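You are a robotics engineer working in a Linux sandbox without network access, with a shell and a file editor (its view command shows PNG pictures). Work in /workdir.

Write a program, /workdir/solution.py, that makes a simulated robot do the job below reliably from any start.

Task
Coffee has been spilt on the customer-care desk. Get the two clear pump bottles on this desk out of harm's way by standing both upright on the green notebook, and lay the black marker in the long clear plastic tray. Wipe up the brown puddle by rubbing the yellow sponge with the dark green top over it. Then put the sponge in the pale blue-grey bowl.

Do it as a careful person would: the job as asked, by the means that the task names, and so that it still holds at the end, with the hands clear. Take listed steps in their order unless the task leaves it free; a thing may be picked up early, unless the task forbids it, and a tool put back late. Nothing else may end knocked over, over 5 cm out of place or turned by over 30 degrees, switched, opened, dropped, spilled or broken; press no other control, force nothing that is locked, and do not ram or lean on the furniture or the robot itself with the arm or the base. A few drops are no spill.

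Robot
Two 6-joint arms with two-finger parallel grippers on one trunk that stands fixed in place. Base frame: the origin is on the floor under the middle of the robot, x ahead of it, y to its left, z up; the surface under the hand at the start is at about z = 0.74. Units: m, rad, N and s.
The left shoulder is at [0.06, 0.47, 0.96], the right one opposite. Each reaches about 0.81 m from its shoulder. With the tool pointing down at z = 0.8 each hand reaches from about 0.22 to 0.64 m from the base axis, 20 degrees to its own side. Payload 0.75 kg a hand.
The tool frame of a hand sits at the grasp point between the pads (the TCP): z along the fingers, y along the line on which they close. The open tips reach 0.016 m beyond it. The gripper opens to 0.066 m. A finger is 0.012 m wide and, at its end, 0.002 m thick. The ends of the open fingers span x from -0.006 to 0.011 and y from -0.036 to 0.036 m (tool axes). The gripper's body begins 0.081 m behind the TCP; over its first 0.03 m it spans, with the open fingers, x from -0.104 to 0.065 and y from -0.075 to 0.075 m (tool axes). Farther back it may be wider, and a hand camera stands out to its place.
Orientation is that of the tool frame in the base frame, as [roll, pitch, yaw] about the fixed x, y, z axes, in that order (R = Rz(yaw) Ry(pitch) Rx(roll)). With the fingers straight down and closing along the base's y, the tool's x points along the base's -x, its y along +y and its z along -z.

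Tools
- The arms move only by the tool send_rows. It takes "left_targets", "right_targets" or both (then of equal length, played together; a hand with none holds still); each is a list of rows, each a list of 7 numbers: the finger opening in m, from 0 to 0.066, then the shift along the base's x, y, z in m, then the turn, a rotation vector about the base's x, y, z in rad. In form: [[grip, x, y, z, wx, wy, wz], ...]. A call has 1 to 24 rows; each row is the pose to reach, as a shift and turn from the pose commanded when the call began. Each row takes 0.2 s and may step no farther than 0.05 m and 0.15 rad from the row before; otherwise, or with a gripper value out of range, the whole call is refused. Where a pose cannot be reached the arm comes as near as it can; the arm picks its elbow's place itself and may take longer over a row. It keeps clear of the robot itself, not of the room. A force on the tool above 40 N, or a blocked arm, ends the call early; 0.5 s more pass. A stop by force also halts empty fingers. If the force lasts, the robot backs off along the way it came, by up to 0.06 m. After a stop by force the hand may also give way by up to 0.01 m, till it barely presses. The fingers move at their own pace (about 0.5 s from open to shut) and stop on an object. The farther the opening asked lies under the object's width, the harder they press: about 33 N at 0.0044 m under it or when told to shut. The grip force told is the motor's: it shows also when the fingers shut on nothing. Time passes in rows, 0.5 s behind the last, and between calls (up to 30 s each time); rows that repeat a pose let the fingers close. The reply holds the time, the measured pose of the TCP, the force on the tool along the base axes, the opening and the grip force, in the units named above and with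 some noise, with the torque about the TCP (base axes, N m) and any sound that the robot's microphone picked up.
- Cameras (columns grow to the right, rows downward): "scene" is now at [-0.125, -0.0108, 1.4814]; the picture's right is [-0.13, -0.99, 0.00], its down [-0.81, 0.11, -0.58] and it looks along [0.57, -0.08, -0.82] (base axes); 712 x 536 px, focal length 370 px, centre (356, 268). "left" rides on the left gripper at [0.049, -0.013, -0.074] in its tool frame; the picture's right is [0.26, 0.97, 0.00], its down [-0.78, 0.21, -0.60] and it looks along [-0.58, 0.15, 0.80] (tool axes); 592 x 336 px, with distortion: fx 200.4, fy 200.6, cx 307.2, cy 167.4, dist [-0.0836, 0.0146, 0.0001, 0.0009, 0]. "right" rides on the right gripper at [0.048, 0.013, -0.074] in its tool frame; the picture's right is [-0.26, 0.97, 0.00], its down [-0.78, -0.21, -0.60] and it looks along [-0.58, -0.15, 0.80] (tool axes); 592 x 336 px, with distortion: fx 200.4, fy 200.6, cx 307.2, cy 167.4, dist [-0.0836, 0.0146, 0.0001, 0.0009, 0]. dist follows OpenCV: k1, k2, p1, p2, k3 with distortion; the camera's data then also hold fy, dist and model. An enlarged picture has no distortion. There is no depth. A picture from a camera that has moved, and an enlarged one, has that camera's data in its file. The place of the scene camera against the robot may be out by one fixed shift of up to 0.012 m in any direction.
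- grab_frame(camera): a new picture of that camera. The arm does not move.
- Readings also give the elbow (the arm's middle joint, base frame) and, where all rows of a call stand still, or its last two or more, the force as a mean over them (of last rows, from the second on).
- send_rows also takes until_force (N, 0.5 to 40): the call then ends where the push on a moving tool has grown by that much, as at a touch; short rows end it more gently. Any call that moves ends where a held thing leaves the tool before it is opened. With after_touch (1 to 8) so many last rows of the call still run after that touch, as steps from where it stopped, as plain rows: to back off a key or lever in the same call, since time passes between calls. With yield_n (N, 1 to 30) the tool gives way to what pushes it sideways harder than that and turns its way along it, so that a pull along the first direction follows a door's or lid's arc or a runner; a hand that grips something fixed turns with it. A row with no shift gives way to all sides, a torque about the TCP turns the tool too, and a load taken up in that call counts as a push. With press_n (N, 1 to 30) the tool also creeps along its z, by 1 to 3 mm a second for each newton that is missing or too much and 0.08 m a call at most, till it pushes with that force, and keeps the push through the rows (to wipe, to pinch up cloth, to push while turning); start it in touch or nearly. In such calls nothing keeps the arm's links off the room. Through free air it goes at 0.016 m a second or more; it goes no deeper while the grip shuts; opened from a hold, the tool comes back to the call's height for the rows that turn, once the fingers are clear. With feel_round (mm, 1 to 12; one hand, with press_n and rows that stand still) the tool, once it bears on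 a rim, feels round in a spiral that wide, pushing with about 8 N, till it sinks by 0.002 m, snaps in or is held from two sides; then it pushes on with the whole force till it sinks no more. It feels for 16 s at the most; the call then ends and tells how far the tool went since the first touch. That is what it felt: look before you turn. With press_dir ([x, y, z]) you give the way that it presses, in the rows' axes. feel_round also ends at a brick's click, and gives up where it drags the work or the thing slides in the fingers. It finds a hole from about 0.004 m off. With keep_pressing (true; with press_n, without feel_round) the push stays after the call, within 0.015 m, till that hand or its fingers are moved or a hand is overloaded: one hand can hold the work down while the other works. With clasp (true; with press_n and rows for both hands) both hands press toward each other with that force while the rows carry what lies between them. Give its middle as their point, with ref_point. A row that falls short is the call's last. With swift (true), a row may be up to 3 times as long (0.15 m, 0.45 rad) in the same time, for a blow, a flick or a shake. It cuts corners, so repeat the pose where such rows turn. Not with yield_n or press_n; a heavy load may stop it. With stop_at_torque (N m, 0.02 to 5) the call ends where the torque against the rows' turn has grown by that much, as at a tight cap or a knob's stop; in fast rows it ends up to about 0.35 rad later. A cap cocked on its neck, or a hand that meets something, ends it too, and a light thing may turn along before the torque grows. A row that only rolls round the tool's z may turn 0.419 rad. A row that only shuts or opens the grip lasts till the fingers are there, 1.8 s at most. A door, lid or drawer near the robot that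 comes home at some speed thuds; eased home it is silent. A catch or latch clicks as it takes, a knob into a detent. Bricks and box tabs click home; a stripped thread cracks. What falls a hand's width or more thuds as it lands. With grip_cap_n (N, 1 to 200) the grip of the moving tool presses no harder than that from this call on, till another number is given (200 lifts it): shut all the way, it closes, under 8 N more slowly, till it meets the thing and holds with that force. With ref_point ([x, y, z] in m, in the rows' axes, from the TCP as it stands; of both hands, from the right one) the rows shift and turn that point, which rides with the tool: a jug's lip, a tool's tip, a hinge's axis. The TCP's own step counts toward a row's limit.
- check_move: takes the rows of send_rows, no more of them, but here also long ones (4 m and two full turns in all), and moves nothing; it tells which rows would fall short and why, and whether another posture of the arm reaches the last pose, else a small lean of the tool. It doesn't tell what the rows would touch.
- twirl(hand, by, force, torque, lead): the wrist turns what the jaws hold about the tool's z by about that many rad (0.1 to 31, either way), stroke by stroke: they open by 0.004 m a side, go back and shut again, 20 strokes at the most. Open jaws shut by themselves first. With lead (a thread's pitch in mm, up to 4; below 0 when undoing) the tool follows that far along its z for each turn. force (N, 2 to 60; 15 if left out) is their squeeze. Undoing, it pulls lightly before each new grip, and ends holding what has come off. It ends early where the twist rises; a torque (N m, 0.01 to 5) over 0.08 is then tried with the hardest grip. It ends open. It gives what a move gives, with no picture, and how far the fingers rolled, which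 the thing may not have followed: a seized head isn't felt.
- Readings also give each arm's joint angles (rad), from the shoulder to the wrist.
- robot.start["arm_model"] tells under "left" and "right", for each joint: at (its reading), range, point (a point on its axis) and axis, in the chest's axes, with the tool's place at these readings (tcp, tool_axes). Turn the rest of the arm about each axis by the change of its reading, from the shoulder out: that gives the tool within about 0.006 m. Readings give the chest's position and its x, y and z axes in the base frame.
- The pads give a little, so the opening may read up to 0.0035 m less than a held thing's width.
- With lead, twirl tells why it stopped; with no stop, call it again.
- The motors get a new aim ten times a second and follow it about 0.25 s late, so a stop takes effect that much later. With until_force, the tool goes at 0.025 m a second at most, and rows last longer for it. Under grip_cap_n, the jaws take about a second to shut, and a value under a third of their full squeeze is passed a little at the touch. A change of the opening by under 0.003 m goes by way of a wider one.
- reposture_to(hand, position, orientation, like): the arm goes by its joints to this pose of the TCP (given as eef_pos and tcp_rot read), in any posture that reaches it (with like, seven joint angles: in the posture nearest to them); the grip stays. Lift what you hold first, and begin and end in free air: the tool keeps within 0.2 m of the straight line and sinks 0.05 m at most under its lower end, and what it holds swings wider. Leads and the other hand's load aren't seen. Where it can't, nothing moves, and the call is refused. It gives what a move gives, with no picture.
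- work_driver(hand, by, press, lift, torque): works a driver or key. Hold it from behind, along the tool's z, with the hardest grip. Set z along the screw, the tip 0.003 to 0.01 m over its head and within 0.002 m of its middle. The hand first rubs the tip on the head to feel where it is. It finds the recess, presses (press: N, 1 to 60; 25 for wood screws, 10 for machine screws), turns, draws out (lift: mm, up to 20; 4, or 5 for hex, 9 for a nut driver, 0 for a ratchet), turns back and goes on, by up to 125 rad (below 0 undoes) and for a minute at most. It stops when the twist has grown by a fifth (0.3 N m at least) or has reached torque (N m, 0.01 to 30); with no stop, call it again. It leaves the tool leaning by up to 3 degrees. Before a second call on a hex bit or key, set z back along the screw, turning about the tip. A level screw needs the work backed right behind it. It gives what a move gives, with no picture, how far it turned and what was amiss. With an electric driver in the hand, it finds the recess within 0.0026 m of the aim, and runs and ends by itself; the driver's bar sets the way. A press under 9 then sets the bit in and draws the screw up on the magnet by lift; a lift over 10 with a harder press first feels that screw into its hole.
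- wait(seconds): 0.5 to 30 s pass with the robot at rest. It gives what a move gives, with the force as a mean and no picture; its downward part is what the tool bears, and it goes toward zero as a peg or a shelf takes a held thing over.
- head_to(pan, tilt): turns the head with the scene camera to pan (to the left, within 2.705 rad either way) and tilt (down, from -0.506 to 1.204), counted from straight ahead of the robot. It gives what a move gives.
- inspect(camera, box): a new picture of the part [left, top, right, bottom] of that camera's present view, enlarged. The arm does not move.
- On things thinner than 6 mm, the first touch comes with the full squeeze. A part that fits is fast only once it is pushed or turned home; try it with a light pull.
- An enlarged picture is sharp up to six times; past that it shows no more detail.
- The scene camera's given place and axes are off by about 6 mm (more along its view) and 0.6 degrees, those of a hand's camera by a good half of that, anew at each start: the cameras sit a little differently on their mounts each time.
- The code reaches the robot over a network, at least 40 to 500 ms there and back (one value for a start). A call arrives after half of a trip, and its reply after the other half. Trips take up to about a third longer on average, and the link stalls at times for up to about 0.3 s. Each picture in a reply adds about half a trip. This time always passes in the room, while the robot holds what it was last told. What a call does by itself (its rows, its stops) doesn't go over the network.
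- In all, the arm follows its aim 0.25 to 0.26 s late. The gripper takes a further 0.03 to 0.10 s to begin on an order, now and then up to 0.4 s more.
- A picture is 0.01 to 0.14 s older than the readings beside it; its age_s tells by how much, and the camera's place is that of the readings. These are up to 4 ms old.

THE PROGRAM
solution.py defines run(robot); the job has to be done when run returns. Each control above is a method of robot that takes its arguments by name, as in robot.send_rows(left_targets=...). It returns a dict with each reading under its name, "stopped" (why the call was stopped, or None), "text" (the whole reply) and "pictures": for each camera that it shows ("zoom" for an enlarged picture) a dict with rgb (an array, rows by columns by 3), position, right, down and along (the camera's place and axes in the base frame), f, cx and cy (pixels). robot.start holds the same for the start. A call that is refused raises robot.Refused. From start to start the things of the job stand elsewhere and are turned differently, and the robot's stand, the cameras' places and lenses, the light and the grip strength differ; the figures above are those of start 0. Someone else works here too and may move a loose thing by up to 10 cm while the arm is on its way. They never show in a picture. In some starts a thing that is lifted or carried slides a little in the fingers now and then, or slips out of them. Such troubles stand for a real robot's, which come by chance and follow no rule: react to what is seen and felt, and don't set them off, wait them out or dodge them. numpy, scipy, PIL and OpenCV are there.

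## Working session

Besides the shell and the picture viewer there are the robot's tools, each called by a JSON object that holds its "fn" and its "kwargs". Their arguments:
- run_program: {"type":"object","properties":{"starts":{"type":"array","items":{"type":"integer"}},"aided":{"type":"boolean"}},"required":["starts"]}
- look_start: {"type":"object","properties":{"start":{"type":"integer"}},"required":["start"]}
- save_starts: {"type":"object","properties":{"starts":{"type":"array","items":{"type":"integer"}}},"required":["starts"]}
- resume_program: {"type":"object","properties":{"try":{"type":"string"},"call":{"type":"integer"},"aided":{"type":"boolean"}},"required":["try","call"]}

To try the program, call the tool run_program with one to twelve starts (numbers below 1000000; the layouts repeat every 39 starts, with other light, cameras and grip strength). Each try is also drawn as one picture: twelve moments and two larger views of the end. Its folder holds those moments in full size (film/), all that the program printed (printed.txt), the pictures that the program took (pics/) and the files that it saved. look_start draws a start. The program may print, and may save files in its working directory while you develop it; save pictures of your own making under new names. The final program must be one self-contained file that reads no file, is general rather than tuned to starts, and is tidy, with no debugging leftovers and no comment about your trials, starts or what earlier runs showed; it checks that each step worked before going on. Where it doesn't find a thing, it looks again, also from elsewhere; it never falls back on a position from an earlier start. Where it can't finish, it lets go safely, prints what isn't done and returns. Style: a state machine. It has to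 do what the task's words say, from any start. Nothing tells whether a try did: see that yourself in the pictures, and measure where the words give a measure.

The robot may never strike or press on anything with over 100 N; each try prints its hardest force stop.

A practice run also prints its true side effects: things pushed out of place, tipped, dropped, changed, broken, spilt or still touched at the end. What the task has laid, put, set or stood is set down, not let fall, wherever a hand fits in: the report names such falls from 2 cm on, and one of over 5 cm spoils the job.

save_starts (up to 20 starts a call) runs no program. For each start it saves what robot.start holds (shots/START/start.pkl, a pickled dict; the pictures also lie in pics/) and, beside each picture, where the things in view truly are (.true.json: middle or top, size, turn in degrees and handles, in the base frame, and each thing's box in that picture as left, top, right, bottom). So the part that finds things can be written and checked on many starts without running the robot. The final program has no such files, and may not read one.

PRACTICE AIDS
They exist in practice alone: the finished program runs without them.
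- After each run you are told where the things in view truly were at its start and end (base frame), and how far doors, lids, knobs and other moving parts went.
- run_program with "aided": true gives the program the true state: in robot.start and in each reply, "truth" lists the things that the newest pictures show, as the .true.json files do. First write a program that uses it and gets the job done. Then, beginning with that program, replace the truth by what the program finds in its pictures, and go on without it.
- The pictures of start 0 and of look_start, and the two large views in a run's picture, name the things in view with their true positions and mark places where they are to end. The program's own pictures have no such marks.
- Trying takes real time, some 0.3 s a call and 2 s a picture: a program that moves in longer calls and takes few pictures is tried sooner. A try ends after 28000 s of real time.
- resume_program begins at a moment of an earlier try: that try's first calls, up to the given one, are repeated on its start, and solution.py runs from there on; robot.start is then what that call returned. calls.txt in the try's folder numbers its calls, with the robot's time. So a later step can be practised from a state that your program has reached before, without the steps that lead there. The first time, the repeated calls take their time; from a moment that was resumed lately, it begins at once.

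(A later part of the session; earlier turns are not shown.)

```bash
cd /workdir/dev && wc -l src/*.py && cat src/f_job.py
```

```text
   64 src/a_head.py
  204 src/b_arm.py
  266 src/c_see.py
  126 src/d_eyes.py
  229 src/e_plan.py
  421 src/f_job.py
 1310 total
# ---------------------------------------------------------------- the job

BOTTLES, MARKING, WIPING, STOWING = GOALS = (
    "standing both bottles on the notebook", "laying the marker in the tray",
    "wiping up the puddle", "putting the sponge in the bowl")
TRIES = {BOTTLES: 8, MARKING: 6, WIPING: 6, STOWING: 5}
MOST_WIPES = 5
ON_COLLAR = 0.026                 # a narrower grip on a bottle holds only its pump


class Job:
    """The state machine: each state does one step and returns the next state."""

    def __init__(self, robot):
        self.robot = robot
        self.arms = [Arm(robot, "left"), Arm(robot, "right")]
        self.eyes = Eyes(robot)
        self.goal, self.tries = BOTTLES, Counter()
        self.held = EMPTY
        self.grasp = self.collar = self.puddle = self.stains = self.unswept = None
        self.sag = 0.0
        self.wipes = 0

    def run(self):
        state = self.begin
        while state:
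            try:
                state = state()
            except (Setback, self.robot.Refused) as trouble:
                print(f"Setback in {state.__name__}: {trouble}")
                self.tries["setbacks"] += 1
                if self.tries["setbacks"] > 16:
                    state = self.give_up
                else:
                    state = self.recover

    # ------------------------------------------------------------ helpers

    def obstacles(self, *but):
        return np.vstack([PLATE] + [posts(thing, seen) for thing in THINGS
                                    if not any(thing is other for other in but)
                                    for seen in self.eyes.known[thing.name]])

    def travel(self, pose, *but):
        arm, obstacles = self.arm, self.obstacles(*but)
        if clearance(arm, [pose], obstacles, arm.gap, self.held) < -0.004:
            raise Setback("there is no room for the hand")
        arm.go(*route(arm, pose, obstacles, self.held), step=0.02 if len(self.held) else 0.035)

    def park(self):
        for arm in self.arms:
            if np.linalg.norm(arm.place - arm.rest.place) > 0.03:
                self.arm, arm.grip = arm, OPEN
                self.travel(arm.rest)

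    def view_from_hands(self):
        """Views of the desk from above, for what the head cannot see."""
        tiles = []
        for arm in self.arms:
            self.arm = arm
            self.travel(Pose(arm.rest.place * [1.2, 0.45, 1], np.radians(50)))
            tiles.append((self.eyes.hand_view(arm), arm.place * [1.2, 0.6, 1]))
            self.park()
        return tiles

    def home_in(self, thing, place, reach):
        seen = self.eyes.peer(self.arm, thing, place, reach)
        if seen is None or self.eyes.mistaken(thing, seen):
            raise Setback(f"the hand does not see the {thing.name} where it was")
        return seen

    def check_grip(self, thing, narrowest, widest):
        if not narrowest < self.arm.gap < widest or not self.arm.gripping:
            raise Setback(f"the fingers do not hold the {thing.name}")

    def let_go(self, opening, back):
        """Open the fingers and draw them back along their length."""
        arm = self.arm
        self.held, arm.load = EMPTY, 0.0
        arm.go(arm.pose, learn=False)
        arm.jaws(opening)
        arm.go(within_reach(arm, shifted(arm.pose, -back * arm.axes[:, 2])), step=0.012)

    # ------------------------------------------------------------ deciding

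    def begin(self):
        for arm in self.arms:
            self.eyes.hand_view(arm)
            arm.anchor()
            arm.go(within_reach(arm, arm.pose._replace(place=at(arm.place, 1.08))), arm.rest)
        return self.survey

    def survey(self):
        """Find everything with the hands clear, if need be from several places."""
        self.park()
        missing, tiles = THINGS, []
        for pan in (0.0, 0.35, -0.35):
            tiles += self.eyes.look(pan)
            missing = [thing for thing in missing if not self.eyes.find(thing, tiles)]
            if self.puddle is None:
                patches = [puddle_in(view, tile, 0.3) for view, tile in tiles]
                self.puddle = max((wet - self.eyes.shift for wet in patches if wet is not None),
                                  key=len, default=None)
            if not missing and self.puddle is not None:
                return self.decide
        tiles += self.view_from_hands()
        missing = [thing.name for thing in missing if not self.eyes.find(thing, tiles, 0.6)]
        if missing or self.puddle is None:
            self.tries["setbacks"] += 4
            raise Setback(f"not to be seen: {', '.join(missing) or 'puddle'}")
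        return self.decide

    def decide(self):
        """Take up the first goal that is not met."""
        if self.bottles()[0]:
            self.goal, state = BOTTLES, self.fetch_bottle
        elif not self.marker_in_tray():
            self.goal, state = MARKING, self.fetch_marker
        elif self.needs_wiping():
            self.goal, state = WIPING, self.fetch_sponge
        elif apart(self.eyes[SPONGE].place, self.eyes[BOWL].place) > 0.03:
            self.goal, state = STOWING, self.fetch_sponge
        else:
            return self.finish
        self.tries[self.goal] += 1
        return state if self.tries[self.goal] <= TRIES[self.goal] else self.give_up

    @property
    def wet(self):
        return self.puddle + self.eyes.shift

    def bottles(self, skip=0):
        """The collars of the bottles that wait on the desk and of those on the notebook."""
        waiting, standing = [], []
        for seen in self.eyes.known[PUMP.name][skip:]:
            ray = seen.place - self.eyes.whole.eye
            raised = seen.place + ray * NOTEBOOK.height / ray[2]
            if inset(self.eyes[NOTEBOOK], raised) > 0.025:
                standing.append(raised)
            else:
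                waiting.append(seen.place)
        return waiting, standing

    def marker_in_tray(self):
        marker, tray = self.eyes[MARKER], self.eyes[TRAY]
        along, across, _ = abs((marker.place - tray.place) @ tray.axes)
        return along < 0.06 and across < 0.022 and abs(wrap(marker.heading - tray.heading, np.pi)) < 0.35

    def needs_wiping(self):
        """Look for stains; where the bowl may hide some, go by where the sponge has been."""
        if self.wipes:
            hidden = apart((self.unswept + self.eyes.shift).T, self.eyes[BOWL].place) < 0.12
            self.stains = np.vstack([self.eyes.stains(self.wet) - self.eyes.shift, self.unswept[hidden]])
        return self.wipes == 0 or (len(self.stains) > 12 and self.wipes < MOST_WIPES)

    def recover(self):
        """Set down whatever is held, right where it is, and draw the hand back."""
        arm = self.arm
        arm.setbacks.append(arm.pose)
        arm.anchor()
        if self.held is HELD_BOTTLE and arm.gripping:
            return self.stand_bottle()
        if len(self.held) and arm.gripping:
            arm.lower(arm.pose, self.grasp.place[2] - 0.012, give=0.008)
            if self.held is HELD_SPONGE:
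                return self.shed_sponge()
        self.let_go(max(arm.grip, min(arm.gap + 0.035, OPEN)), 0.07 if arm.place[2] < 1 else 0)
        return self.survey

    def give_up(self):
        for step in (self.recover, self.park):
            with suppress(Setback, self.robot.Refused):
                step()
        print("Not done:", "; ".join(GOALS[GOALS.index(self.goal):]))

    def finish(self):
        print(f"Not done: {WIPING}" if len(self.stains) > 12 else "The job is done.")

    # ------------------------------------------------------------ the bottles

    def plan_haul(self, waiting, standing, grip=None):
        return plan_bottles(self.arms, waiting, standing, self.eyes[NOTEBOOK], self.obstacles(PUMP, NOTEBOOK),
                            [self.wet.mean(0), self.eyes[SPONGE].place], grip)

    def fetch_bottle(self):
        """Close in on a bottle's collar, guided by the hand's camera, and grip it."""
        haul = self.plan_haul(*self.bottles())
        arm = self.arm = haul.arm
        self.eyes.known[PUMP.name].sort(key=lambda seen: apart(seen.place, haul.source))

        def before(collar, back):
            outward = level(bearing(collar - arm.shoulder))
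            return Pose(collar + UP * 0.004 - outward * (back + 0.001), haul.pitch)

        self.travel(within_reach(arm, shifted(before(haul.source, 0.085), UP * 0.085)))
        if self.eyes.disturbed(PUMP):
            return self.survey
        arm.go(shifted(before(haul.source, 0.075), UP * 0.02))
        arm.go(before(haul.source, 0.06), step=0.012)
        collar = self.home_in(PUMP, haul.source, (0.036, 0.036, 0.021)).place
        for back in (0.025, 0, 0, 0):
            arm.settle(before(collar, back), 0.004 if back else 0.002)
            collar = self.home_in(PUMP, collar, (0.015, 0.015, 0.009)).place
            if np.linalg.norm(arm.place - before(collar, 0).place) < 0.003:
                break
        self.eyes.agree(PUMP, collar)
        self.grasp, self.collar, self.sag = arm.pose, collar - arm.place, 0.0
        arm.jaws(0.0)
        self.check_grip(PUMP, ON_COLLAR, 0.037)
        self.held, arm.load = HELD_BOTTLE, 3.0
        return self.carry_bottle

    def watch_bottle(self):
        """See how far the bottle has sunk in the fingers; their gap tells whether they are still on its collar."""
        arm = self.arm
        self.check_grip(PUMP, 0.007, 0.04)
        least, most = (0.0, 0.02) if arm.gap > ON_COLLAR else (0.015, 0.05)
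        seen = self.eyes.peer(arm, PUMP, arm.place + self.collar - UP * (least + most) / 2, (0.009, 0.009, 0.018))
        sag = (arm.place + self.collar - seen.place)[2] if seen else np.inf
        self.sag = max(sag, least) if sag < most else max(self.sag, 2 * least)

    def bear_bottle(self, place, lift=0.029):
        """Take the bottle to a place, its foot kept just higher than the notebook or at another lift."""
        arm = self.arm
        for _ in range(4):
            sag, height = self.sag, self.grasp.place[2] + lift + self.sag
            way = [self.grasp._replace(place=at(corner, height)) for corner in (arm.place, place)]
            with suppress(Halt):
                arm.go(*way, step=0.01, learn=lift > NOTEBOOK.height)
            self.watch_bottle()
            if self.sag < sag + 0.005 and apart(arm.place, place) < 0.01:
                break

    def carry_bottle(self):
        """Carry the bottle in short legs, as it may slide, till it hangs over the notebook.

        Far out, the shoulder is too weak to raise it, so there it is first skimmed inward.
        """
        arm = self.arm
        outward, excess = level(arm.heading(self.grasp)), apart(arm.place, arm.shoulder) - LIFT
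        for inward in np.arange(0.02, excess + 0.02, 0.02):
            self.bear_bottle(self.grasp.place - outward * inward, 0.009)
        self.bear_bottle(arm.place)
        self.eyes.moved(PUMP, 1)
        self.eyes.moved(NOTEBOOK)
        for _ in range(3):
            waiting, standing = self.bottles(skip=1)
            spot = self.plan_haul([arm.place] + waiting, standing, (arm, self.grasp.pitch)).spot
            start, end = (self.grasp._replace(place=at(place, arm.place[2])) for place in (arm.place, spot))
            _, way = carry_way(arm, start, end, with_bottles(self.obstacles(PUMP, NOTEBOOK), waiting + standing))
            for pose in lined(way, 0.045):
                self.bear_bottle(pose.place)
            if not self.eyes.moved(NOTEBOOK):
                break
        return self.stand_bottle

    def stand_bottle(self):
        """Set the bottle down, taking care not to work its pump if it has come to hang by that."""
        arm = self.arm
        standing = self.grasp.place[2] + self.sag + NOTEBOOK.height * (inset(self.eyes[NOTEBOOK], arm.place) > 0)
        arm.lower(self.grasp._replace(place=at(arm.place, min(arm.place[2], standing + 0.012))),
                  standing - (0.02 if arm.gap > ON_COLLAR else 0.005), give=0.003)
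        self.eyes[PUMP] = self.eyes[PUMP]._replace(place=arm.place + self.collar)
        self.let_go(OPEN, 0.08)
        return self.survey

    # ------------------------------------------------------------ the marker

    def over_tray(self):
        tray = self.eyes[TRAY]
        return Stage([at(tray.place, 0.825)], both_ways(tray), self.obstacles(MARKER, TRAY), 0.02,
                     rolls=np.radians([0, 12, -12, 20, -20, 28, -28]))

    def fetch_marker(self):
        """Grip the marker by its middle, with the fingertips just off the desk."""
        marker = self.eyes[MARKER]
        pick = Stage([at(marker.place, z) for z in (0.76, 0.83)], both_ways(marker), self.obstacles(MARKER), 0.04)
        _, arm, pose = plan_grasp(self.arms, [pick, self.over_tray()])
        self.arm, arm.grip, heading = arm, 0.04, arm.heading(pose)
        self.travel(arm.facing(at(marker.place, 0.85) - 0.02 * level(heading), pose.pitch, heading))
        if self.eyes.disturbed(BOWL, TRAY):
            return self.survey
        seen = self.home_in(MARKER, marker.place, (0.04, 0.04, 0))
        for height in (0.815, 0.79):
            heading += wrap(seen.heading - heading, np.pi)
            arm.settle(arm.facing(at(seen.place, height), pose.pitch, heading), 0.004)
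            seen = self.home_in(MARKER, seen.place, (0.015, 0.015, 0))
        self.eyes.agree(MARKER, at(seen.place, marker.place[2]))
        arm.lower(arm.facing(seen.place + UP * 0.02, pose.pitch, heading), 0.735, give=0.003)
        self.grasp = arm.pose
        arm.jaws(0.0)
        self.check_grip(MARKER, 0.011, 0.025)
        self.held = HELD_MARKER
        return self.lay_marker

    def bring(self, thing, vessel, stage):
        """Take a held thing over a vessel, following the vessel if it is moved."""
        self.eyes.moved(vessel)
        for _ in range(3):
            _, pose = best_facing(self.arm, self.grasp.pitch, stage())
            self.travel(pose, thing)
            if not self.eyes.moved(vessel):
                break
        return pose

    def lay_marker(self):
        """Lower the marker as deep into the tray as the fingers can still open."""
        arm, desk = self.arm, self.grasp.place[2]
        arm.go(shifted(arm.pose, UP * 0.02), step=0.01)
        pose = self.bring(MARKER, TRAY, self.over_tray)
        self.check_grip(MARKER, 0.011, 0.025)
        arm.settle(pose._replace(place=at(pose.place, desk + 0.055)))
        arm.lower(pose._replace(place=at(pose.place, desk + 0.038)), desk + 0.016 + 0.015 * abs(pose.roll))
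        opening = arm.gap + 0.0055
        for _ in range(4):
            arm.jaws(opening)
            if arm.gap > opening - 0.0025 or arm.squeeze < 2:
                break
            arm.go(shifted(arm.pose, UP * 0.004), learn=False)
        self.eyes[MARKER] = self.eyes[TRAY]
        self.let_go(opening, 0.07)
        return self.survey

    # ------------------------------------------------------------ the sponge

    def over_puddle(self):
        places = [at(self.wet.mean(0) + 0.025 * level(way), 0.766) for way in ANY_WAY[::4]]
        return Stage(places, ANY_WAY, self.obstacles(SPONGE, NOTEBOOK), 0.046, HELD_SPONGE)

    def over_bowl(self):
        places = [at(self.eyes[BOWL].place, z) for z in (0.845, 0.772)]
        return Stage(places, ANY_WAY, self.obstacles(SPONGE, BOWL), OPEN)

    def fetch_sponge(self):
        """Work the open fingers over the sponge, which only just fits between them, and grip it."""
        sponge = self.eyes[SPONGE]
        pick = Stage([at(sponge.place, z) for z in (0.768, 0.83)], both_ways(sponge),
                     self.obstacles(SPONGE, NOTEBOOK), OPEN)
        _, arm, pose = plan_grasp(self.arms, [pick, self.over_bowl()] + [self.over_puddle()] * (self.goal == WIPING))
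        self.arm, heading = arm, arm.heading(pose)
        self.travel(arm.facing(at(sponge.place, 0.86) - 0.01 * level(heading), pose.pitch, heading))
        if self.eyes.disturbed(BOWL):
            return self.survey
        seen = self.home_in(SPONGE, sponge.place, (0.04, 0.04, 0))
        for height in (0.045, 0.03):
            heading += wrap(seen.heading - heading, np.pi)
            arm.settle(arm.facing(seen.place + UP * height, pose.pitch, heading), 0.004)
            seen = self.home_in(SPONGE, seen.place, (0.016, 0.016, 0))
        self.eyes.agree(SPONGE, at(seen.place, sponge.place[2]))
        top = arm.facing(at(seen.place, (seen.place[2] + 2 * sponge.place[2]) / 3), pose.pitch,
                         heading + wrap(seen.heading - heading, np.pi))
        way = min((straddle(arm, top, side) for side in (1, -1)),
                  key=lambda way: strain(arm, way, pick.obstacles, OPEN))
        arm.settle(way[0])
        if np.linalg.norm(arm.place - way[0].place) > 0.007:
            raise Setback("the hand is held off the sponge")
        arm.go(*way[1:3], step=0.005, learn=False)
        seen = self.eyes.peer(arm, SPONGE, top.place, (0.016, 0.016, 0.008), TUMBLING)
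        if seen and seen.score > 0.6 and abs(seen.axes[2, 1]) > 0.25:
            raise Setback("the sponge is tipping")
        arm.go(*way[3:], step=0.005, learn=False)
        self.grasp = arm.pose
        self.held = HELD_SPONGE
        arm.jaws(0.0, GENTLE)
        self.check_grip(SPONGE, 0.025, 0.064)
        arm.go(shifted(arm.pose, UP * 0.025), step=0.01)
        return self.wipe if self.goal == WIPING else self.stow_sponge

    def wipe(self):
        """Press the sponge on the desk and rub it to and fro over all that is wet.

        What stands in the way is spared at first, and nudged a little more in each further pass.
        """
        arm, desk = self.arm, self.grasp.place[2]
        wet = self.stains + self.eyes.shift if self.wipes else self.wet
        _, pose = best_facing(arm, self.grasp.pitch, self.over_puddle())
        middle = arm.facing(at(self.wet.mean(0), desk), pose.pitch, arm.heading(pose))
        strokes = plan_strokes(arm, middle, wet, self.obstacles(SPONGE), 0.004 - 0.007 * self.wipes)
        self.travel(shifted(strokes[0], UP * 0.025), SPONGE)
        arm.lower(shifted(strokes[0], UP * 0.012), desk - 0.018, give=0.003)
        press = UP * (arm.place[2] - 0.005 - desk)
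        arm.go(*[shifted(pose, press) for pose in strokes], step=0.01, learn=False)
        arm.go(shifted(arm.pose, UP * 0.025), step=0.01, learn=False)
        self.unswept = unswept(arm, strokes, wet) - self.eyes.shift
        self.wipes += 1
        return self.stow_sponge

    def stow_sponge(self):
        """Take the sponge over the bowl and, if the desk is clean, set it down inside."""
        desk = self.grasp.place[2]
        pose = self.bring(SPONGE, BOWL, self.over_bowl)
        if self.needs_wiping():
            return self.wipe
        self.arm.lower(pose._replace(place=at(pose.place, desk + 0.02)), desk - 0.012, give=0.003)
        self.eyes[SPONGE] = self.eyes[BOWL]
        return self.shed_sponge

    def shed_sponge(self):
        """Draw the open fingers off the sponge. If it clings, put it back and walk them off it, grip by grip."""
        arm, low = self.arm, self.arm.pose
        above = within_reach(arm, shifted(low, 0.045 * arm.axes[:, 2] / arm.axes[2, 2]))
        self.held = EMPTY
        arm.jaws(OPEN)
        for stride in (0.013, 0.015, 0.011) * 2:
            arm.go(shifted(low, UP * 0.04), above, step=0.02)
            seen = self.eyes.peer(arm, SPONGE, low.place + UP * 0.02, (0.024, 0.024, 0.024), TUMBLING)
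            if (seen and abs(wrap(seen.heading - arm.heading(low), np.pi)) < 0.5
                    and seen.place[2] + 0.032 * abs(seen.axes[2, 1]) < arm.place[2] - TIP - 0.009):
                break
            arm.lower(shifted(low, UP * 0.025), low.place[2] + stride)
            for rise in (0, stride, stride):
                arm.jaws(0.0, GENTLE)
                arm.go(shifted(arm.pose, UP * rise), step=0.008)
                arm.jaws(OPEN)
        arm.go(within_reach(arm, shifted(above, UP * 0.035)), step=0.012)
        return self.survey


def run(robot):
    Job(robot).run()
```

```bash
cd /workdir/dev && cat build.sh sm.sh && cat src/a_head.py src/b_arm.py
```

```text
cd /workdir/dev; cat src/*.py spy.py > ../solution.py; python -m py_compile ../solution.py; rm -rf ../__pycache__
for r in /workdir/runs/$1_*; do echo -n "$(basename $r): "; grep -E 'STATE (wipe|recover|fetch)|stains|unswept|MOVED|SETBACK|thud|sag 0.0[1-9]' $r/out.txt | sed -E 's/ t=.*//; s/STATE //; s/[0-9]+:zoom //; s/fetch_//; s/ +/ /g; s/sanitizer //; s/^[0-9]+ (stains|unswept|bottle|marker|sponge|wipe|sag)/\1/' | tr '\n' ';'; echo; done
"""Clear the customer-care desk and wipe up the coffee.

A state machine stands both pump bottles on the notebook, lays the marker in
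the tray, wipes the puddle with the sponge and puts the sponge in the bowl.
The head camera finds the things and checks every step; the hand cameras guide
the last centimetres, since the arms' readings are only roughly true.
"""
from collections import Counter, namedtuple
from contextlib import suppress

import cv2
import numpy as np
from scipy.ndimage import map_coordinates
from scipy.spatial import KDTree
from scipy.spatial.transform import Rotation

DESK = 0.74
UP = np.array([0.0, 0.0, 1.0])
OPEN = 0.066
FIRM, GENTLE = 200, 7.4           # caps on the grip's force
TIP = 0.016                       # the fingertips reach this far beyond the TCP
DOWN = np.pi / 2                  # pitch of a tool that points straight down


class Setback(Exception):
    """A step did not work out; the state machine decides how to go on."""


class Halt(Setback):
    """A move was cut short, but may go on: the load stirred, or an outstretched arm's friction passed for a push."""


def turn(vector):
    return cv2.Rodrigues(np.asarray(vector, float))[0]


def turn_vector(matrix):
    return Rotation.from_matrix(matrix).as_rotvec()


def unit(vectors):
    return vectors / np.linalg.norm(vectors, axis=-1, keepdims=True)


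def level(angle):
    return np.array([np.cos(angle), np.sin(angle), 0.0])


def bearing(vector):
    return np.arctan2(vector[1], vector[0])


def wrap(angle, period=2 * np.pi):
    return (angle + period / 2) % period - period / 2


def at(place, z):
    return np.array([place[0], place[1], z])


def apart(a, b):
    return np.hypot(a[0] - b[0], a[1] - b[1])


# ---------------------------------------------------------------- the arms

# pitch: how far the fingers point down; swing: how far their heading is turned from
# the line that leads out from the shoulder; roll: how far they lean to the side.
Pose = namedtuple("Pose", "place pitch swing roll", defaults=[0.0, 0.0])


def shifted(pose, shift):
    return pose._replace(place=pose.place + shift)


def lined(poses, step):
    """The straight ways through these poses in short steps, without the first pose."""
    path = []
    for a, b in zip(poses, poses[1:]):
        count = int(max(np.linalg.norm(b.place - a.place), abs(b.pitch - a.pitch) / 4,
                        abs(b.swing - a.swing) / 5, abs(b.roll - a.roll) / 4) / step) + 1
        path += [Pose(*(u + (v - u) * k / count for u, v in zip(a, b))) for k in range(1, count + 1)]
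    return path


class Arm:
    """One arm and its gripper.

    The joints stick, so each is aimed beyond its goal by a lead that depends
    on its load and direction and is learnt from every free move.
    """

    UPPER, CRANK, FORE, HAND = 0.30585, 0.196, 0.3, 0.1998
    BENT = 0.3                    # a straighter wrist has to twist far for a small turn of the tool
    TOOL = np.array([[0.0, 0.0, 1.0], [0.0, 1.0, 0.0], [-1.0, 0.0, 0.0]])
    LEAD = np.array([[-2.3, -11, 0, 0, -5.5, -3], [2.3, 1, 1, 0, 0.5, 3]]) * 1e-3
    LEAD_PER_NM = np.array([[0, -3.5, -3, 0, 0, 0], [0, -0.7, 0, 0, 0, 0]]) * 1e-3

    def __init__(self, robot, side):
        self.robot, self.side = robot, side
        outward = 1 if side == "left" else -1
        self.shoulder = np.array([0.06, 0.47 * outward, 0.96])
        self.rest = Pose(np.array([0.33, 0.52 * outward, 1.08]), DOWN)
        self.limits = np.delete(robot.start["arm_model"][side]["range"], 2, axis=0).T
        self.learnt = np.zeros((2, 6))
        self.grip, self.cap, self.load = OPEN, FIRM, 0.0
        self.setbacks = []
        self.read(robot.start)
        self.infer_aim()

    def read(self, reply):
        def value(name):
            return np.array(reply[f"{self.side}_{name}"])
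        self.place, self.posture = value("eef_pos"), value("joint angles")
        self.axes = Rotation.from_euler("xyz", value("tcp_rot")).as_matrix()
        self.gap, self.squeeze = float(value("finger_gap")), float(value("gripper_force"))
        self.gripping = self.gap > 0.006 and self.squeeze > 0.6
        ahead, roll = unit(np.cross(self.axes[:, 1], UP)), np.arcsin(self.axes[2, 1])
        pitch = np.arctan2(-self.axes[:, 0] @ ahead, self.axes[:, 2] @ ahead)
        pose = self.facing(self.place, pitch, bearing(ahead), roll if abs(roll) > 0.1 else 0.0)
        straight = pose.pitch < 1.0 and abs(pose.swing) < 0.1
        self.pose = pose._replace(swing=0.0) if straight else pose

    def facing(self, place, pitch, heading, roll=0.0):
        return Pose(place, pitch, wrap(heading - bearing(place - self.shoulder)), roll)

    def heading(self, pose):
        return bearing(pose.place - self.shoulder) + pose.swing

    def tool(self, pose):
        return turn(UP * self.heading(pose)) @ turn([pose.roll, 0, 0]) @ turn([0, pose.pitch, 0]) @ self.TOOL

    def wrist(self, pose):
        """The wrist's place from the shoulder."""
        return pose.place - self.HAND * self.tool(pose)[:, 2] - self.shoulder

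    def stretch(self, pose):
        return np.linalg.norm(self.wrist(pose))

    def forward(self, q):
        """Place and axes of the tool at these joint angles."""
        waist = turn(UP * q[0])
        fore = waist @ turn([0, q[1] + q[2] - np.pi / 2, 0])
        axes = fore @ turn([q[3], 0, 0]) @ turn([0, q[4], 0]) @ turn([q[5], 0, 0]) @ self.TOOL
        upper = waist @ [np.sin(q[1] + self.CRANK), 0, np.cos(q[1] + self.CRANK)]
        place = self.shoulder + self.UPPER * upper + self.FORE * fore[:, 0] + self.HAND * axes[:, 2]
        return place, axes

    def inverse(self, pose):
        wrist, a, b = self.wrist(pose), self.UPPER, self.FORE
        span = np.clip(np.linalg.norm(wrist), 0.1, 0.6)
        lean = (np.arctan2(np.hypot(*wrist[:2]), wrist[2])
                - np.arccos((a * a + span * span - b * b) / (2 * a * span)))
        bend = np.pi - np.arccos((a * a + b * b - span * span) / (2 * a * b))
        fore = turn(UP * bearing(wrist)) @ turn([0, lean + bend - np.pi / 2, 0])
        rest = fore.T @ self.tool(pose) @ self.TOOL.T
        twist = wrap(np.arctan2(rest[1, 0], -rest[2, 0]), np.pi)
        rest = turn([-twist, 0, 0]) @ rest
        return np.array([bearing(wrist), lean - self.CRANK, bend + self.CRANK, twist,
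                         np.arctan2(-rest[2, 0], rest[0, 0]), np.arctan2(-rest[1, 2], rest[1, 1])])

    def leads(self, q):
        """How far beyond its goal each joint is aimed, going down (row 0) and up (row 1)."""
        upper, fore = np.sin(q[1] + self.CRANK), np.sin(q[1] + q[2])
        hand = fore * np.cos(q[4]) + np.cos(q[1] + q[2]) * np.sin(q[4]) * np.cos(q[3])
        torque = np.zeros(6)
        torque[4] = (0.9 + self.load * self.HAND) * hand
        torque[2] = (4.5 + self.load * self.FORE) * fore + torque[4]
        torque[1] = (7.9 + self.load * self.UPPER) * upper + torque[2]
        return self.LEAD + self.LEAD_PER_NM * torque + self.learnt

    def infer_aim(self):
        """Reckon the aim from where the arm rests, as a stop leaves it unknown."""
        q = self.inverse(self.pose)
        place, axes = self.forward(q + self.leads(q).mean(0))
        self.aim, self.adrift = (place, axes @ self.tool(self.pose).T @ self.axes), True

    def anchor(self):
        """Command the reckoned aim outright, so that it is known, unless the wrist is too straight for that."""
        self.infer_aim()
        if abs(self.posture[5]) > self.BENT:
            angles = Rotation.from_matrix(self.aim[1]).as_euler("xyz")
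            with suppress(self.robot.Refused):
                self.read(self.robot.reposture_to(hand=self.side, position=self.aim[0].tolist(),
                                                  orientation=angles.tolist(), like=self.posture.tolist()))
                self.adrift = False

    def play(self, aims, **options):
        """Send tool poses as rows, split so as to keep within a row's limits."""
        while aims:
            (place, axes), rows = self.aim, []
            while aims and len(rows) < 24:
                shift, twist = aims[0][0] - place, turn_vector(aims[0][1] @ axes.T)
                parts = int(max(np.linalg.norm(shift) / 0.049, np.linalg.norm(twist) / 0.145)) + 1
                place, axes = aims.pop(0) if parts == 1 else (place + shift / parts, turn(twist / parts) @ axes)
                rows.append(np.r_[self.grip, place - self.aim[0], turn_vector(axes @ self.aim[1].T)].tolist())
            reply = self.robot.send_rows(**{f"{self.side}_targets": rows}, **options)
            self.read(reply)
            self.aim, why = (place, axes), reply["stopped"]
            if why or "out of reach" in reply["text"]:
                self.infer_aim()
            if why:
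                raise (Halt if "left the tool" in why or self.stretch(self.pose) > 0.55 else Setback)(why)

    def follow(self, path, learn):
        """Run through joint angles, then slacken so that the arm stays where it is."""
        start = reached = self.inverse(self.pose)
        way, aims = np.zeros(6), []
        for q in path:
            step = np.where(abs(q - reached) > 0.0015, q - reached, 0.0)
            way = np.where(step != 0, np.sign(step), way)
            low, high = self.leads(q)
            lead = (low + high) / 2 + way * (high - low) / 2
            if not aims:
                aims.append(reached + lead)
            reached = reached + step
            aims.append(reached + lead)
        aims += [aims[-1]] * 2 + [reached + self.leads(reached).mean(0)]
        self.play([self.forward(q) for q in aims])
        if learn and self.adrift:
            self.anchor()
        elif learn:
            end = self.inverse(self.pose)
            miss = np.clip(reached - end, -0.012, 0.012) * np.where(abs(end - start) < 0.0015, 1.0, 0.4)
            for j in (0, 1, 2, 4):
                self.learnt[int(way[j] > 0), j] += miss[j] * abs(way[j])
            self.learnt = np.clip(self.learnt, -0.025, 0.025)

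    def go(self, *poses, step=0.025, learn=True):
        """Move through poses. After a halt, go on if the fingers hold what they held before."""
        if max(self.stretch(pose) for pose in poses) > 0.597:
            raise Setback(f"the {self.side} arm cannot reach there")
        path, gap, gripping = lined([self.pose, *poses], step), self.gap, self.gripping
        for _ in range(len(path) + 8):
            with suppress(Halt):
                return self.follow([self.inverse(pose) for pose in path], learn)
            self.jaws(self.grip, self.cap)
            if gripping and (not self.gripping or self.gap < gap - 0.005):
                raise Halt("the load has slipped")
            path = path[np.argmin([np.linalg.norm(pose.place - self.place) for pose in path]):]
        raise Setback(f"the {self.side} arm keeps being halted")

    def settle(self, pose, within=0.002):
        """Go to a pose and correct until the reading is near enough."""
        for _ in range(4):
            self.go(pose, step=0.01)
            if np.linalg.norm(self.place - pose.place) < within:
                break

    def lower(self, pose, lowest, give=0.004):
        """Sink from a pose until something holds the tool up; tell whether it does."""
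        height, held = pose.place[2], False
        while height > lowest and not held:
            height, before = max(height - 0.005, lowest), self.place[2]
            self.go(pose._replace(place=at(pose.place, height)), step=0.005, learn=False)
            held = self.place[2] - height > give and before - self.place[2] < 0.003
        self.go(self.pose, learn=False)
        return held

    def jaws(self, opening, cap=FIRM):
        """Set the fingers and their greatest force; if their hold comes loose meanwhile, set them again."""
        self.grip, self.cap = opening, cap
        for _ in range(10):
            with suppress(Halt):
                return self.play([self.aim] * 2, grip_cap_n=cap)
        raise Setback("the fingers get no hold")
```

```bash
cd /workdir/dev && cat src/c_see.py src/d_eyes.py
```

```text
# ---------------------------------------------------------------- pictures

class View:
    """A picture with its camera."""

    def __init__(self, picture, shift=0.0):
        self.rgb = cv2.GaussianBlur(np.asarray(picture["rgb"], np.float32), (0, 0), 0.6)
        self.eye = np.array(picture["position"]) + shift
        self.axes = np.array([picture["right"], picture["down"], picture["along"]]).T
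        self.focal = np.array([picture["f"], picture.get("fy", picture["f"])])
        self.centre = np.array([picture["cx"], picture["cy"]]) - 0.5
        self.bend = picture.get("dist")
        self.bright = np.percentile(self.rgb[..., 1], 85)
        self.pale = self.rgb.min(2) > 0.5 * self.bright

    def pixels(self, points):
        """Columns and rows at which these points show."""
        local = self.axes.T @ np.reshape(points, (-1, 3)).T - (self.eye @ self.axes)[:, None]
        flat = local[:2] / np.maximum(local[2], 1e-3)
        if self.bend is not None:
            square = np.minimum((flat * flat).sum(0), 5.0)
            flat *= 1 + self.bend[0] * square + self.bend[1] * square * square
        return (flat * self.focal[:, None] + self.centre[:, None]).reshape(2, *np.shape(points)[:-1])

    def sample(self, image, points):
        """The image's values where these points show; NaN outside it."""
        return map_coordinates(image, self.pixels(points)[::-1], order=1, cval=np.nan)

    def grain(self, place):
        """The size of a pixel at this place."""
        return np.linalg.norm(place - self.eye) / self.focal[0]

    def ratio(self, a, b):
        """How much stronger one colour channel is than another, compared with the pale desk."""
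        ratio = np.log((self.rgb[..., a] + 15) / (self.rgb[..., b] + 15))
        return ratio - (np.median(ratio[self.pale]) if self.pale.any() else 0)


def ramp(value, low, high):
    return np.clip((value - low) / (high - low), 0, 1)


def green(view):
    return ramp(view.ratio(1, 0), 0.03, 0.16) * ramp(view.ratio(1, 0) + view.ratio(1, 2), 0.08, 0.26)


def brown(view):
    return ramp(view.ratio(0, 1), 0.08, 0.28) * ramp(view.ratio(1, 2), 0.0, 0.2)


def black(view):
    """Black things, with their lettering and glints filled in."""
    shade = view.rgb.max(2) / view.bright - 2 * np.clip(view.ratio(2, 0), 0, 0.1)
    mask = ramp(shade, 0.58, 0.3) * ramp(abs(view.ratio(0, 1)), 0.35, 0.2)
    return cv2.morphologyEx(mask, cv2.MORPH_CLOSE, cv2.getStructuringElement(cv2.MORPH_ELLIPSE, (11, 11)))


def dark(view):
    return -np.log(view.rgb.max(2) + 30)


def pale_blue(view):
    return ramp(view.ratio(2, 0), 0.0, 0.2) * ramp(view.rgb.min(2) / view.bright, 0.25, 0.45)


def white(view):
    return (np.minimum(view.ratio(2, 0), 0.2) * 4
            + np.log((view.rgb.min(2) + 30) / (view.bright + 30)) * 3 + 1)


def light(view):
    return np.log(view.rgb[..., 2] + 30) * 10


def plain(view, image, points, steps):
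    """How far the image falls off across each point by its step."""
    return np.nan_to_num(view.sample(image, points - steps) - view.sample(image, points + steps))


def shaded(view, image, points, steps):
    """The same for a thing that may be in shadow: any edge counts that runs along its outline."""
    fall = plain(view, image, points, steps)
    along = plain(view, image, points, np.cross(steps, unit(points - view.eye)))
    return np.maximum(fall, -0.3 * fall) - abs(along)


def wire(view, image, points, steps):
    """The same for a thin line, from which the image falls off to both sides."""
    beside = np.maximum(view.sample(image, points - steps), view.sample(image, points + steps))
    return np.nan_to_num(view.sample(image, points) - beside)


# ---------------------------------------------------------------- the things

def drum(radius, low, high):
    ring = np.array([level(a) for a in np.linspace(0, 2 * np.pi, 32, endpoint=False)]) * radius
    return np.vstack([ring + UP * low, ring + UP * high])


def rod(radius, start, end):
    return drum(radius, start, end)[:, ::-1]


def slab(length, width, low, high, corner=0.0):
    return np.vstack([drum(corner, low, high)[::2] + [x * (length / 2 - corner), y * (width / 2 - corner), 0]
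                      for x in (-1, 1) for y in (-1, 1)])


# parts: convex pieces about an origin that lies `height` over the desk, x along
# the thing; tint: what sets it off; period: the turn after which it looks the
# same; stride: the step of a search; least: the lowest score of a true match;
# edge: how its outline shows.
Thing = namedtuple("Thing", "name parts height tint period stride least edge", defaults=[plain])
PUMP = Thing("bottle", [drum(0.016, -0.01, 0.01), drum(0.0058, 0.0, 0.035), drum(0.0073, 0.0305, 0.046),
                        drum(0.012, 0.0435, 0.0485)], 0.17, white, 0, 0.003, 0.48, shaded)
NOTEBOOK = Thing("notebook", [slab(0.21, 0.149, -0.011, 0)], 0.012, green, np.pi, 0.012, 0.22)
SPONGE = Thing("sponge", [slab(0.094, 0.0645, -0.006, 0, 0.009)], 0.032, green, np.pi, 0.008, 0.42)
MARKER = Thing("marker", [rod(0.0087, -0.059, 0.03), rod(0.0102, 0.018, 0.059)], 0.009, black,
               2 * np.pi, 0.005, 0.45)
TRAY = Thing("tray", [slab(0.213, 0.056, 0, 0)], 0.048, light, np.pi, 0.005, 0.6, wire)
BOWL = Thing("bowl", [drum(0.079, 0, 0)], 0.056, pale_blue, 0, 0.01, 0.25)
THINGS = PUMP, NOTEBOOK, MARKER, TRAY, SPONGE, BOWL
FINGER = np.vstack([slab(0.0096, 0.0017, TIP, TIP) + [0.003, 0.034, 0],
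                    slab(0.0218, 0.0144, -0.015, -0.015) + [0.0036, 0.0404, 0]])
OPEN_FINGERS = Thing("fingers", [FINGER, FINGER * [1, -1, 1]], 0, dark, 0, 0.005, 0.4)


class Sighting(namedtuple("Sighting", "place axes score")):
    @property
    def heading(self):
        return bearing(self.axes[:, 0])


def outline(parts, eye, count):
    """Points on the outline of convex parts seen from the eye, and the ways out of it."""
    ahead = unit(np.vstack(parts).mean(0) - eye)
    side = unit(np.cross(ahead, [0.6, 0.5, 0.62]))

    def flat(points):
        rays = points - eye
        return np.float32(rays @ np.c_[side, np.cross(ahead, side)] / (rays @ ahead)[:, None] * 1000)

    hulls = [part[cv2.convexHull(flat(part), returnPoints=False)[:, 0]] for part in parts]
    spacing = cv2.arcLength(cv2.convexHull(flat(np.vstack(hulls))), True) / count
    points, outward = [], []
    for hull in hulls:
        ring = np.vstack([hull, hull[:1]])
        run = np.r_[0, np.cumsum(np.linalg.norm(np.diff(flat(ring), axis=0), axis=1))]
        marks = np.arange(spacing / 2, run[-1], spacing)
        edge = np.searchsorted(run, marks) - 1
        along = np.diff(ring, axis=0)[edge]
        spots = ring[edge] + along * ((marks - run[edge]) / np.diff(run)[edge])[:, None]
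        others = [flat(other) for other in hulls if other is not hull]
        free = [all(cv2.pointPolygonTest(other, spot.tolist(), False) < 0 for other in others)
                for spot in flat(spots)]
        points.append(spots[free])
        outward.append(unit(np.cross(along, spots - eye))[free])
    return np.vstack(points), np.vstack(outward)


def scan(view, image, thing, centre, reach):
    """The likeliest poses of a thing on a grid about the centre."""
    stride = thing.stride
    grid = np.meshgrid(*[np.arange(-(r // stride), r // stride + 1) * stride for r in reach])
    places = centre + np.stack(grid, -1).reshape(-1, 3)
    crest = cv2.dilate(image, np.ones((2 * int(0.6 * stride / view.grain(centre) + 0.5) + 1,) * 2))
    if thing.tint in (white, black) and reach[0] > 0.1:
        places = places[view.sample(crest, places) > 0.3]
    if thing.period:
        eye = UP * 10
        turns = np.arange(0, thing.period, 1.3 * stride / abs(np.vstack(thing.parts)).max())
        headings = np.tile(turns[:, None], len(places))
    else:
        eye = np.array([-apart(view.eye, centre), 0, view.eye[2] - centre[2]])
        headings = bearing((places - view.eye).T)[None]
    points, outward = outline(thing.parts, eye, 28 if thing.period else 48)
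    scores = []
    for row in headings:
        axes = Rotation.from_rotvec(np.outer(row[:1] if thing.period else row, -UP)).as_matrix()
        fall = thing.edge(view, crest if thing.edge is wire else image, places[:, None] + points @ axes,
                          outward @ axes * stride * (2 if thing.edge is wire else 0.9))
        scores.append(np.tanh(2 * fall).mean(1))
    scores, guesses = np.array(scores), []
    while len(guesses) < 8 and scores.size and scores.max() > 0.1:
        row, best = np.unravel_index(scores.argmax(), scores.shape)
        guesses.append(Sighting(places[best], turn(UP * headings[row, best]), scores[row, best]))
        alike = abs(wrap(headings - headings[row, best])) < 0.5
        scores[alike & (np.linalg.norm(places - places[best], axis=1) < 6 * stride)] = 0
    return guesses


def refine(view, image, thing, guess, give):
    """Pull an outline onto the picture's edges; give: how freely it shifts and turns."""
    place, axes = guess.place, guess.axes
    grain, moved = view.grain(place), np.zeros(6)
    margin = max(1.5 * grain, 0.003) if thing.edge is wire else max(1.2 * grain, 0.001)
    for share in (1.5, 1.2, 0.8, 0.5, 0.3, 0.3):
        span = max(share * thing.stride, 2 * grain)
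        points, outward = (a @ axes.T for a in outline(thing.parts, (view.eye - place) @ axes, 120))
        offsets = np.linspace(-span, span, 25)
        fall = thing.edge(view, image, place + points[:, None] + outward[:, None] * offsets[:, None],
                          outward[:, None] * margin)
        fall = fall * (1 - 0.4 * (offsets / span) ** 2)
        edges, clear = offsets[fall.argmax(1)], ramp(fall.max(1), 0.05, 0.5)
        slopes = np.c_[outward, np.cross(points, outward)] * give
        change = np.zeros(6)
        for _ in range(5):
            weight = clear / (1 + ((edges - slopes @ change) / (0.3 * span)) ** 2) / span ** 2
            change = np.linalg.solve(slopes.T * weight @ slopes + np.eye(6),
                                     slopes.T * weight @ edges - moved)
        moved += change
        place, axes = place + (change * give)[:3], turn((change * give)[3:]) @ axes
    return Sighting(place, axes, np.tanh(2 * fall[:, abs(offsets) <= margin].max(1)).mean())


def vetted(view, image, thing, fit):
    """A match, scored down as far as its outline is not filled out or stands out from nothing."""
    if thing.edge is wire:
        return fit
    points, outward = (a @ fit.axes.T for a in outline(thing.parts, (view.eye - fit.place) @ fit.axes, 120))
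    inner, outer = (view.sample(image, fit.place + points + outward * thing.stride * k) for k in (-1.2, 1.5))
    filled = (inner > np.fmax(outer + 0.1, 0.25)).sum() / max(np.isfinite(inner).sum(), 1)
    return fit._replace(score=fit.score * filled)


FLAT = np.array([0.05, 0.05, 0, 0, 0, 0.5])
LOOSE = np.array([0.05, 0.05, 0.01, 0.04, 0.04, 0.5])
TUMBLING = np.array([0.05, 0.05, 0.05, 0.5, 0.5, 0.5])


def distinct(fits):
    """One match for each place, the best first."""
    found = []
    for fit in sorted(fits, key=lambda fit: -fit.score):
        if all(apart(fit.place, other.place) > 0.045 for other in found):
            found.append(fit)
    return found


def search(view, thing, centre, reach):
    """All separate matches of a thing on the desk, within reach of the centre."""
    image = thing.tint(view)
    guesses = scan(view, image, thing, at(centre, DESK + thing.height), (reach, reach, 0))
    return distinct(vetted(view, image, thing, refine(view, image, thing, guess, FLAT)) for guess in guesses)


def resight(view, thing, before, reach, others):
    """Where a thing is now: where it was, unless it shows clearly better within reach."""
    image = thing.tint(view)
    stays = vetted(view, image, thing, refine(view, image, thing, before, FLAT / 100)).score
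    for seen in search(view, thing, before.place, reach):
        taken = any(apart(seen.place, other.place) < 0.045 for other in others if other is not before)
        if seen.score > max(stays + 0.12, 0.6 * thing.least) and not taken:
            half_turns = round(wrap(seen.heading - before.heading) / np.pi)
            return seen._replace(axes=turn(UP * np.pi * half_turns * (thing.period == np.pi)) @ seen.axes)
    return before._replace(score=stays)


def close_up(view, thing, centre, reach, give):
    """The best match of a thing near the camera, at any height and tilt, or None."""
    image = thing.tint(view)
    guesses = scan(view, image, thing, centre, reach) + [Sighting(centre, np.eye(3), 0)] * (not thing.period)
    fits = [refine(view, image, thing, guess, give) for guess in guesses]
    return max((fit for fit in fits if fit.score > 0.4), key=lambda fit: fit.score, default=None)


# ---------------------------------------------------------------- the cameras

def desk_grid(centre, reach, step):
    """Points on the desk, in a square about the centre."""
    offsets = np.arange(-reach, reach, step)
    return at(centre, DESK) + np.stack(np.meshgrid(offsets, offsets, [0.0]), -1)[:, :, 0]


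def puddle_in(view, centre, reach):
    """The desk points under the largest brown patch that has bare desk round it."""
    step = 0.002
    grid = desk_grid(centre, reach, step)
    wet = np.uint8(view.sample(brown(view), grid) > 0.5)
    bare = view.sample(view.rgb.min(2), grid) > 0.45 * view.bright
    count, labels = cv2.connectedComponents(cv2.morphologyEx(wet, cv2.MORPH_CLOSE, np.ones((3, 3))))
    areas = np.bincount(labels.ravel()) * step ** 2
    for label in sorted(range(1, count), key=lambda label: -areas[label]):
        if 0.0012 < areas[label] < 0.015:
            patch = np.uint8(labels == label)
            ring = cv2.dilate(patch, np.ones((11, 11))) > cv2.dilate(patch, np.ones((5, 5)))
            if bare[ring].mean() > 0.65 and cv2.erode(patch, np.ones((11, 11))).any():
                return grid[patch > 0]
    return None


class Eyes:
    """The cameras. What the head sees is shifted to agree with what a hand saw last."""

    TILES = np.array([[0.48, -0.22, 0.83], [0.48, 0.27, 0.83]])

    def __init__(self, robot):
        self.robot = robot
        self.shift = np.zeros(3)
        self.known = {thing.name: [] for thing in THINGS}
        self.mounts = {}
        self.pan = self.whole = None

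    def __getitem__(self, thing):
        return self.known[thing.name][0]

    def __setitem__(self, thing, seen):
        self.known[thing.name][0] = seen

    def zoom(self, place, focal=1100):
        size = np.array(self.whole.rgb.shape[1::-1])
        half = size / 2 * self.whole.focal / focal
        middle = np.clip(self.whole.pixels(place), half, size - half)
        box = np.round(np.r_[middle - half, middle + half]).astype(int).tolist()
        return View(self.robot.inspect(camera="scene", box=box)["pictures"]["zoom"], self.shift)

    def look(self, pan):
        """Turn the head and take two enlarged views that cover the desk."""
        if pan != self.pan:
            self.robot.head_to(pan=pan, tilt=0.83)
            self.pan, self.whole = pan, View(self.robot.grab_frame(camera="scene")["pictures"]["scene"])
        return [(self.zoom(tile, 780), tile) for tile in self.TILES @ turn(UP * pan).T]

    def find(self, thing, tiles, least=0.0):
        """Search these views for a thing, first where it was; tell whether it is found."""
        count, known = 2 if thing is PUMP else 1, self.known[thing.name]
        found = distinct(resight(view, thing, seen, 0.02, known) for seen in known for view, _ in tiles)
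        found = [seen for seen in found if seen.score > 0.15 * thing.least or self.covered(thing, seen)]
        if sum(seen.score > 0.75 for seen in found) < count:
            least = max(least, thing.least, *(seen.score + 0.12 for seen in found[count - 1:]))
            found += [fit for view, tile in tiles for fit in search(view, thing, tile, 0.32)
                      if fit.score > least and not self.mistaken(thing, fit)]
        self.known[thing.name] = distinct(found)[:count]
        return len(self.known[thing.name]) == count

    def covered(self, thing, seen):
        return thing is NOTEBOOK and any(inset(seen, bottle.place) > 0 for bottle in self.known[PUMP.name])

    def mistaken(self, thing, seen):
        """A corner of the notebook looks much like the sponge's top."""
        return (thing is SPONGE and seen.score < 0.75
                and any(inset(notebook, seen.place) > 0 for notebook in self.known[NOTEBOOK.name]))

    def moved(self, thing, which=0, reach=0.125):
        """Look at a thing again; tell how far it has been moved."""
        known = self.known[thing.name]
        before = known[which]
        known[which] = resight(self.zoom(before.place), thing, before, reach, known)
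        return apart(known[which].place, before.place)

    def disturbed(self, *things):
        return any(self.moved(thing, which) > 0.015
                   for thing in things for which in range(len(self.known[thing.name])))

    def stains(self, wet):
        """The desk points, at and round a puddle's place, that are still browner than the desk."""
        view, grid = self.zoom(wet.mean(0)), desk_grid(wet.mean(0), 0.1, 0.002)
        tint, warm = (view.sample(cv2.GaussianBlur(view.ratio(0, k), (0, 0), 1.5), grid) for k in (2, 1))
        stained = (KDTree(wet).query(grid)[0] < 0.025) & (tint > 0.15) & (warm > 0.25 * tint)
        return grid[cv2.morphologyEx(np.uint8(stained), cv2.MORPH_OPEN, np.ones((2, 2))) > 0]

    def hand_view(self, arm):
        """A hand camera's view, its mount corrected by where the open fingers show."""
        view = View(self.robot.grab_frame(camera=arm.side)["pictures"][arm.side])
        score, mount = self.mounts.get(arm.side, (OPEN_FINGERS.least, np.zeros(3)))
        if arm.gap > OPEN - 0.001 and arm.pose.pitch > 1:
            fit = refine(view, dark(view), OPEN_FINGERS, Sighting(arm.place, arm.axes, 0),
                         np.array([0.005, 0.005, 0.005, 0, 0, 0]))
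            if fit.score > score:
                mount = (arm.place - fit.place) @ arm.axes
                self.mounts[arm.side] = fit.score, mount
        view.eye = view.eye + arm.axes @ mount
        return view

    def peer(self, arm, thing, place, reach, give=LOOSE):
        return close_up(self.hand_view(arm), thing, place, reach, give)

    def agree(self, thing, by_hand):
        """Shift the head's view of everything so that it sees this thing where the hand does."""
        def miss(seen):
            ray = seen.place - (self.whole.eye + self.shift)
            return by_hand - seen.place - ray * (by_hand[2] - seen.place[2]) / ray[2]

        change = miss(self[thing])
        if np.linalg.norm(change) > 0.012 and self.moved(thing, reach=0.05):
            change = miss(self[thing])
        if np.linalg.norm(self.shift + change) < 0.05:
            self.shift = self.shift + change
            for known in self.known.values():
                known[:] = [seen._replace(place=seen.place + change) for seen in known]
```

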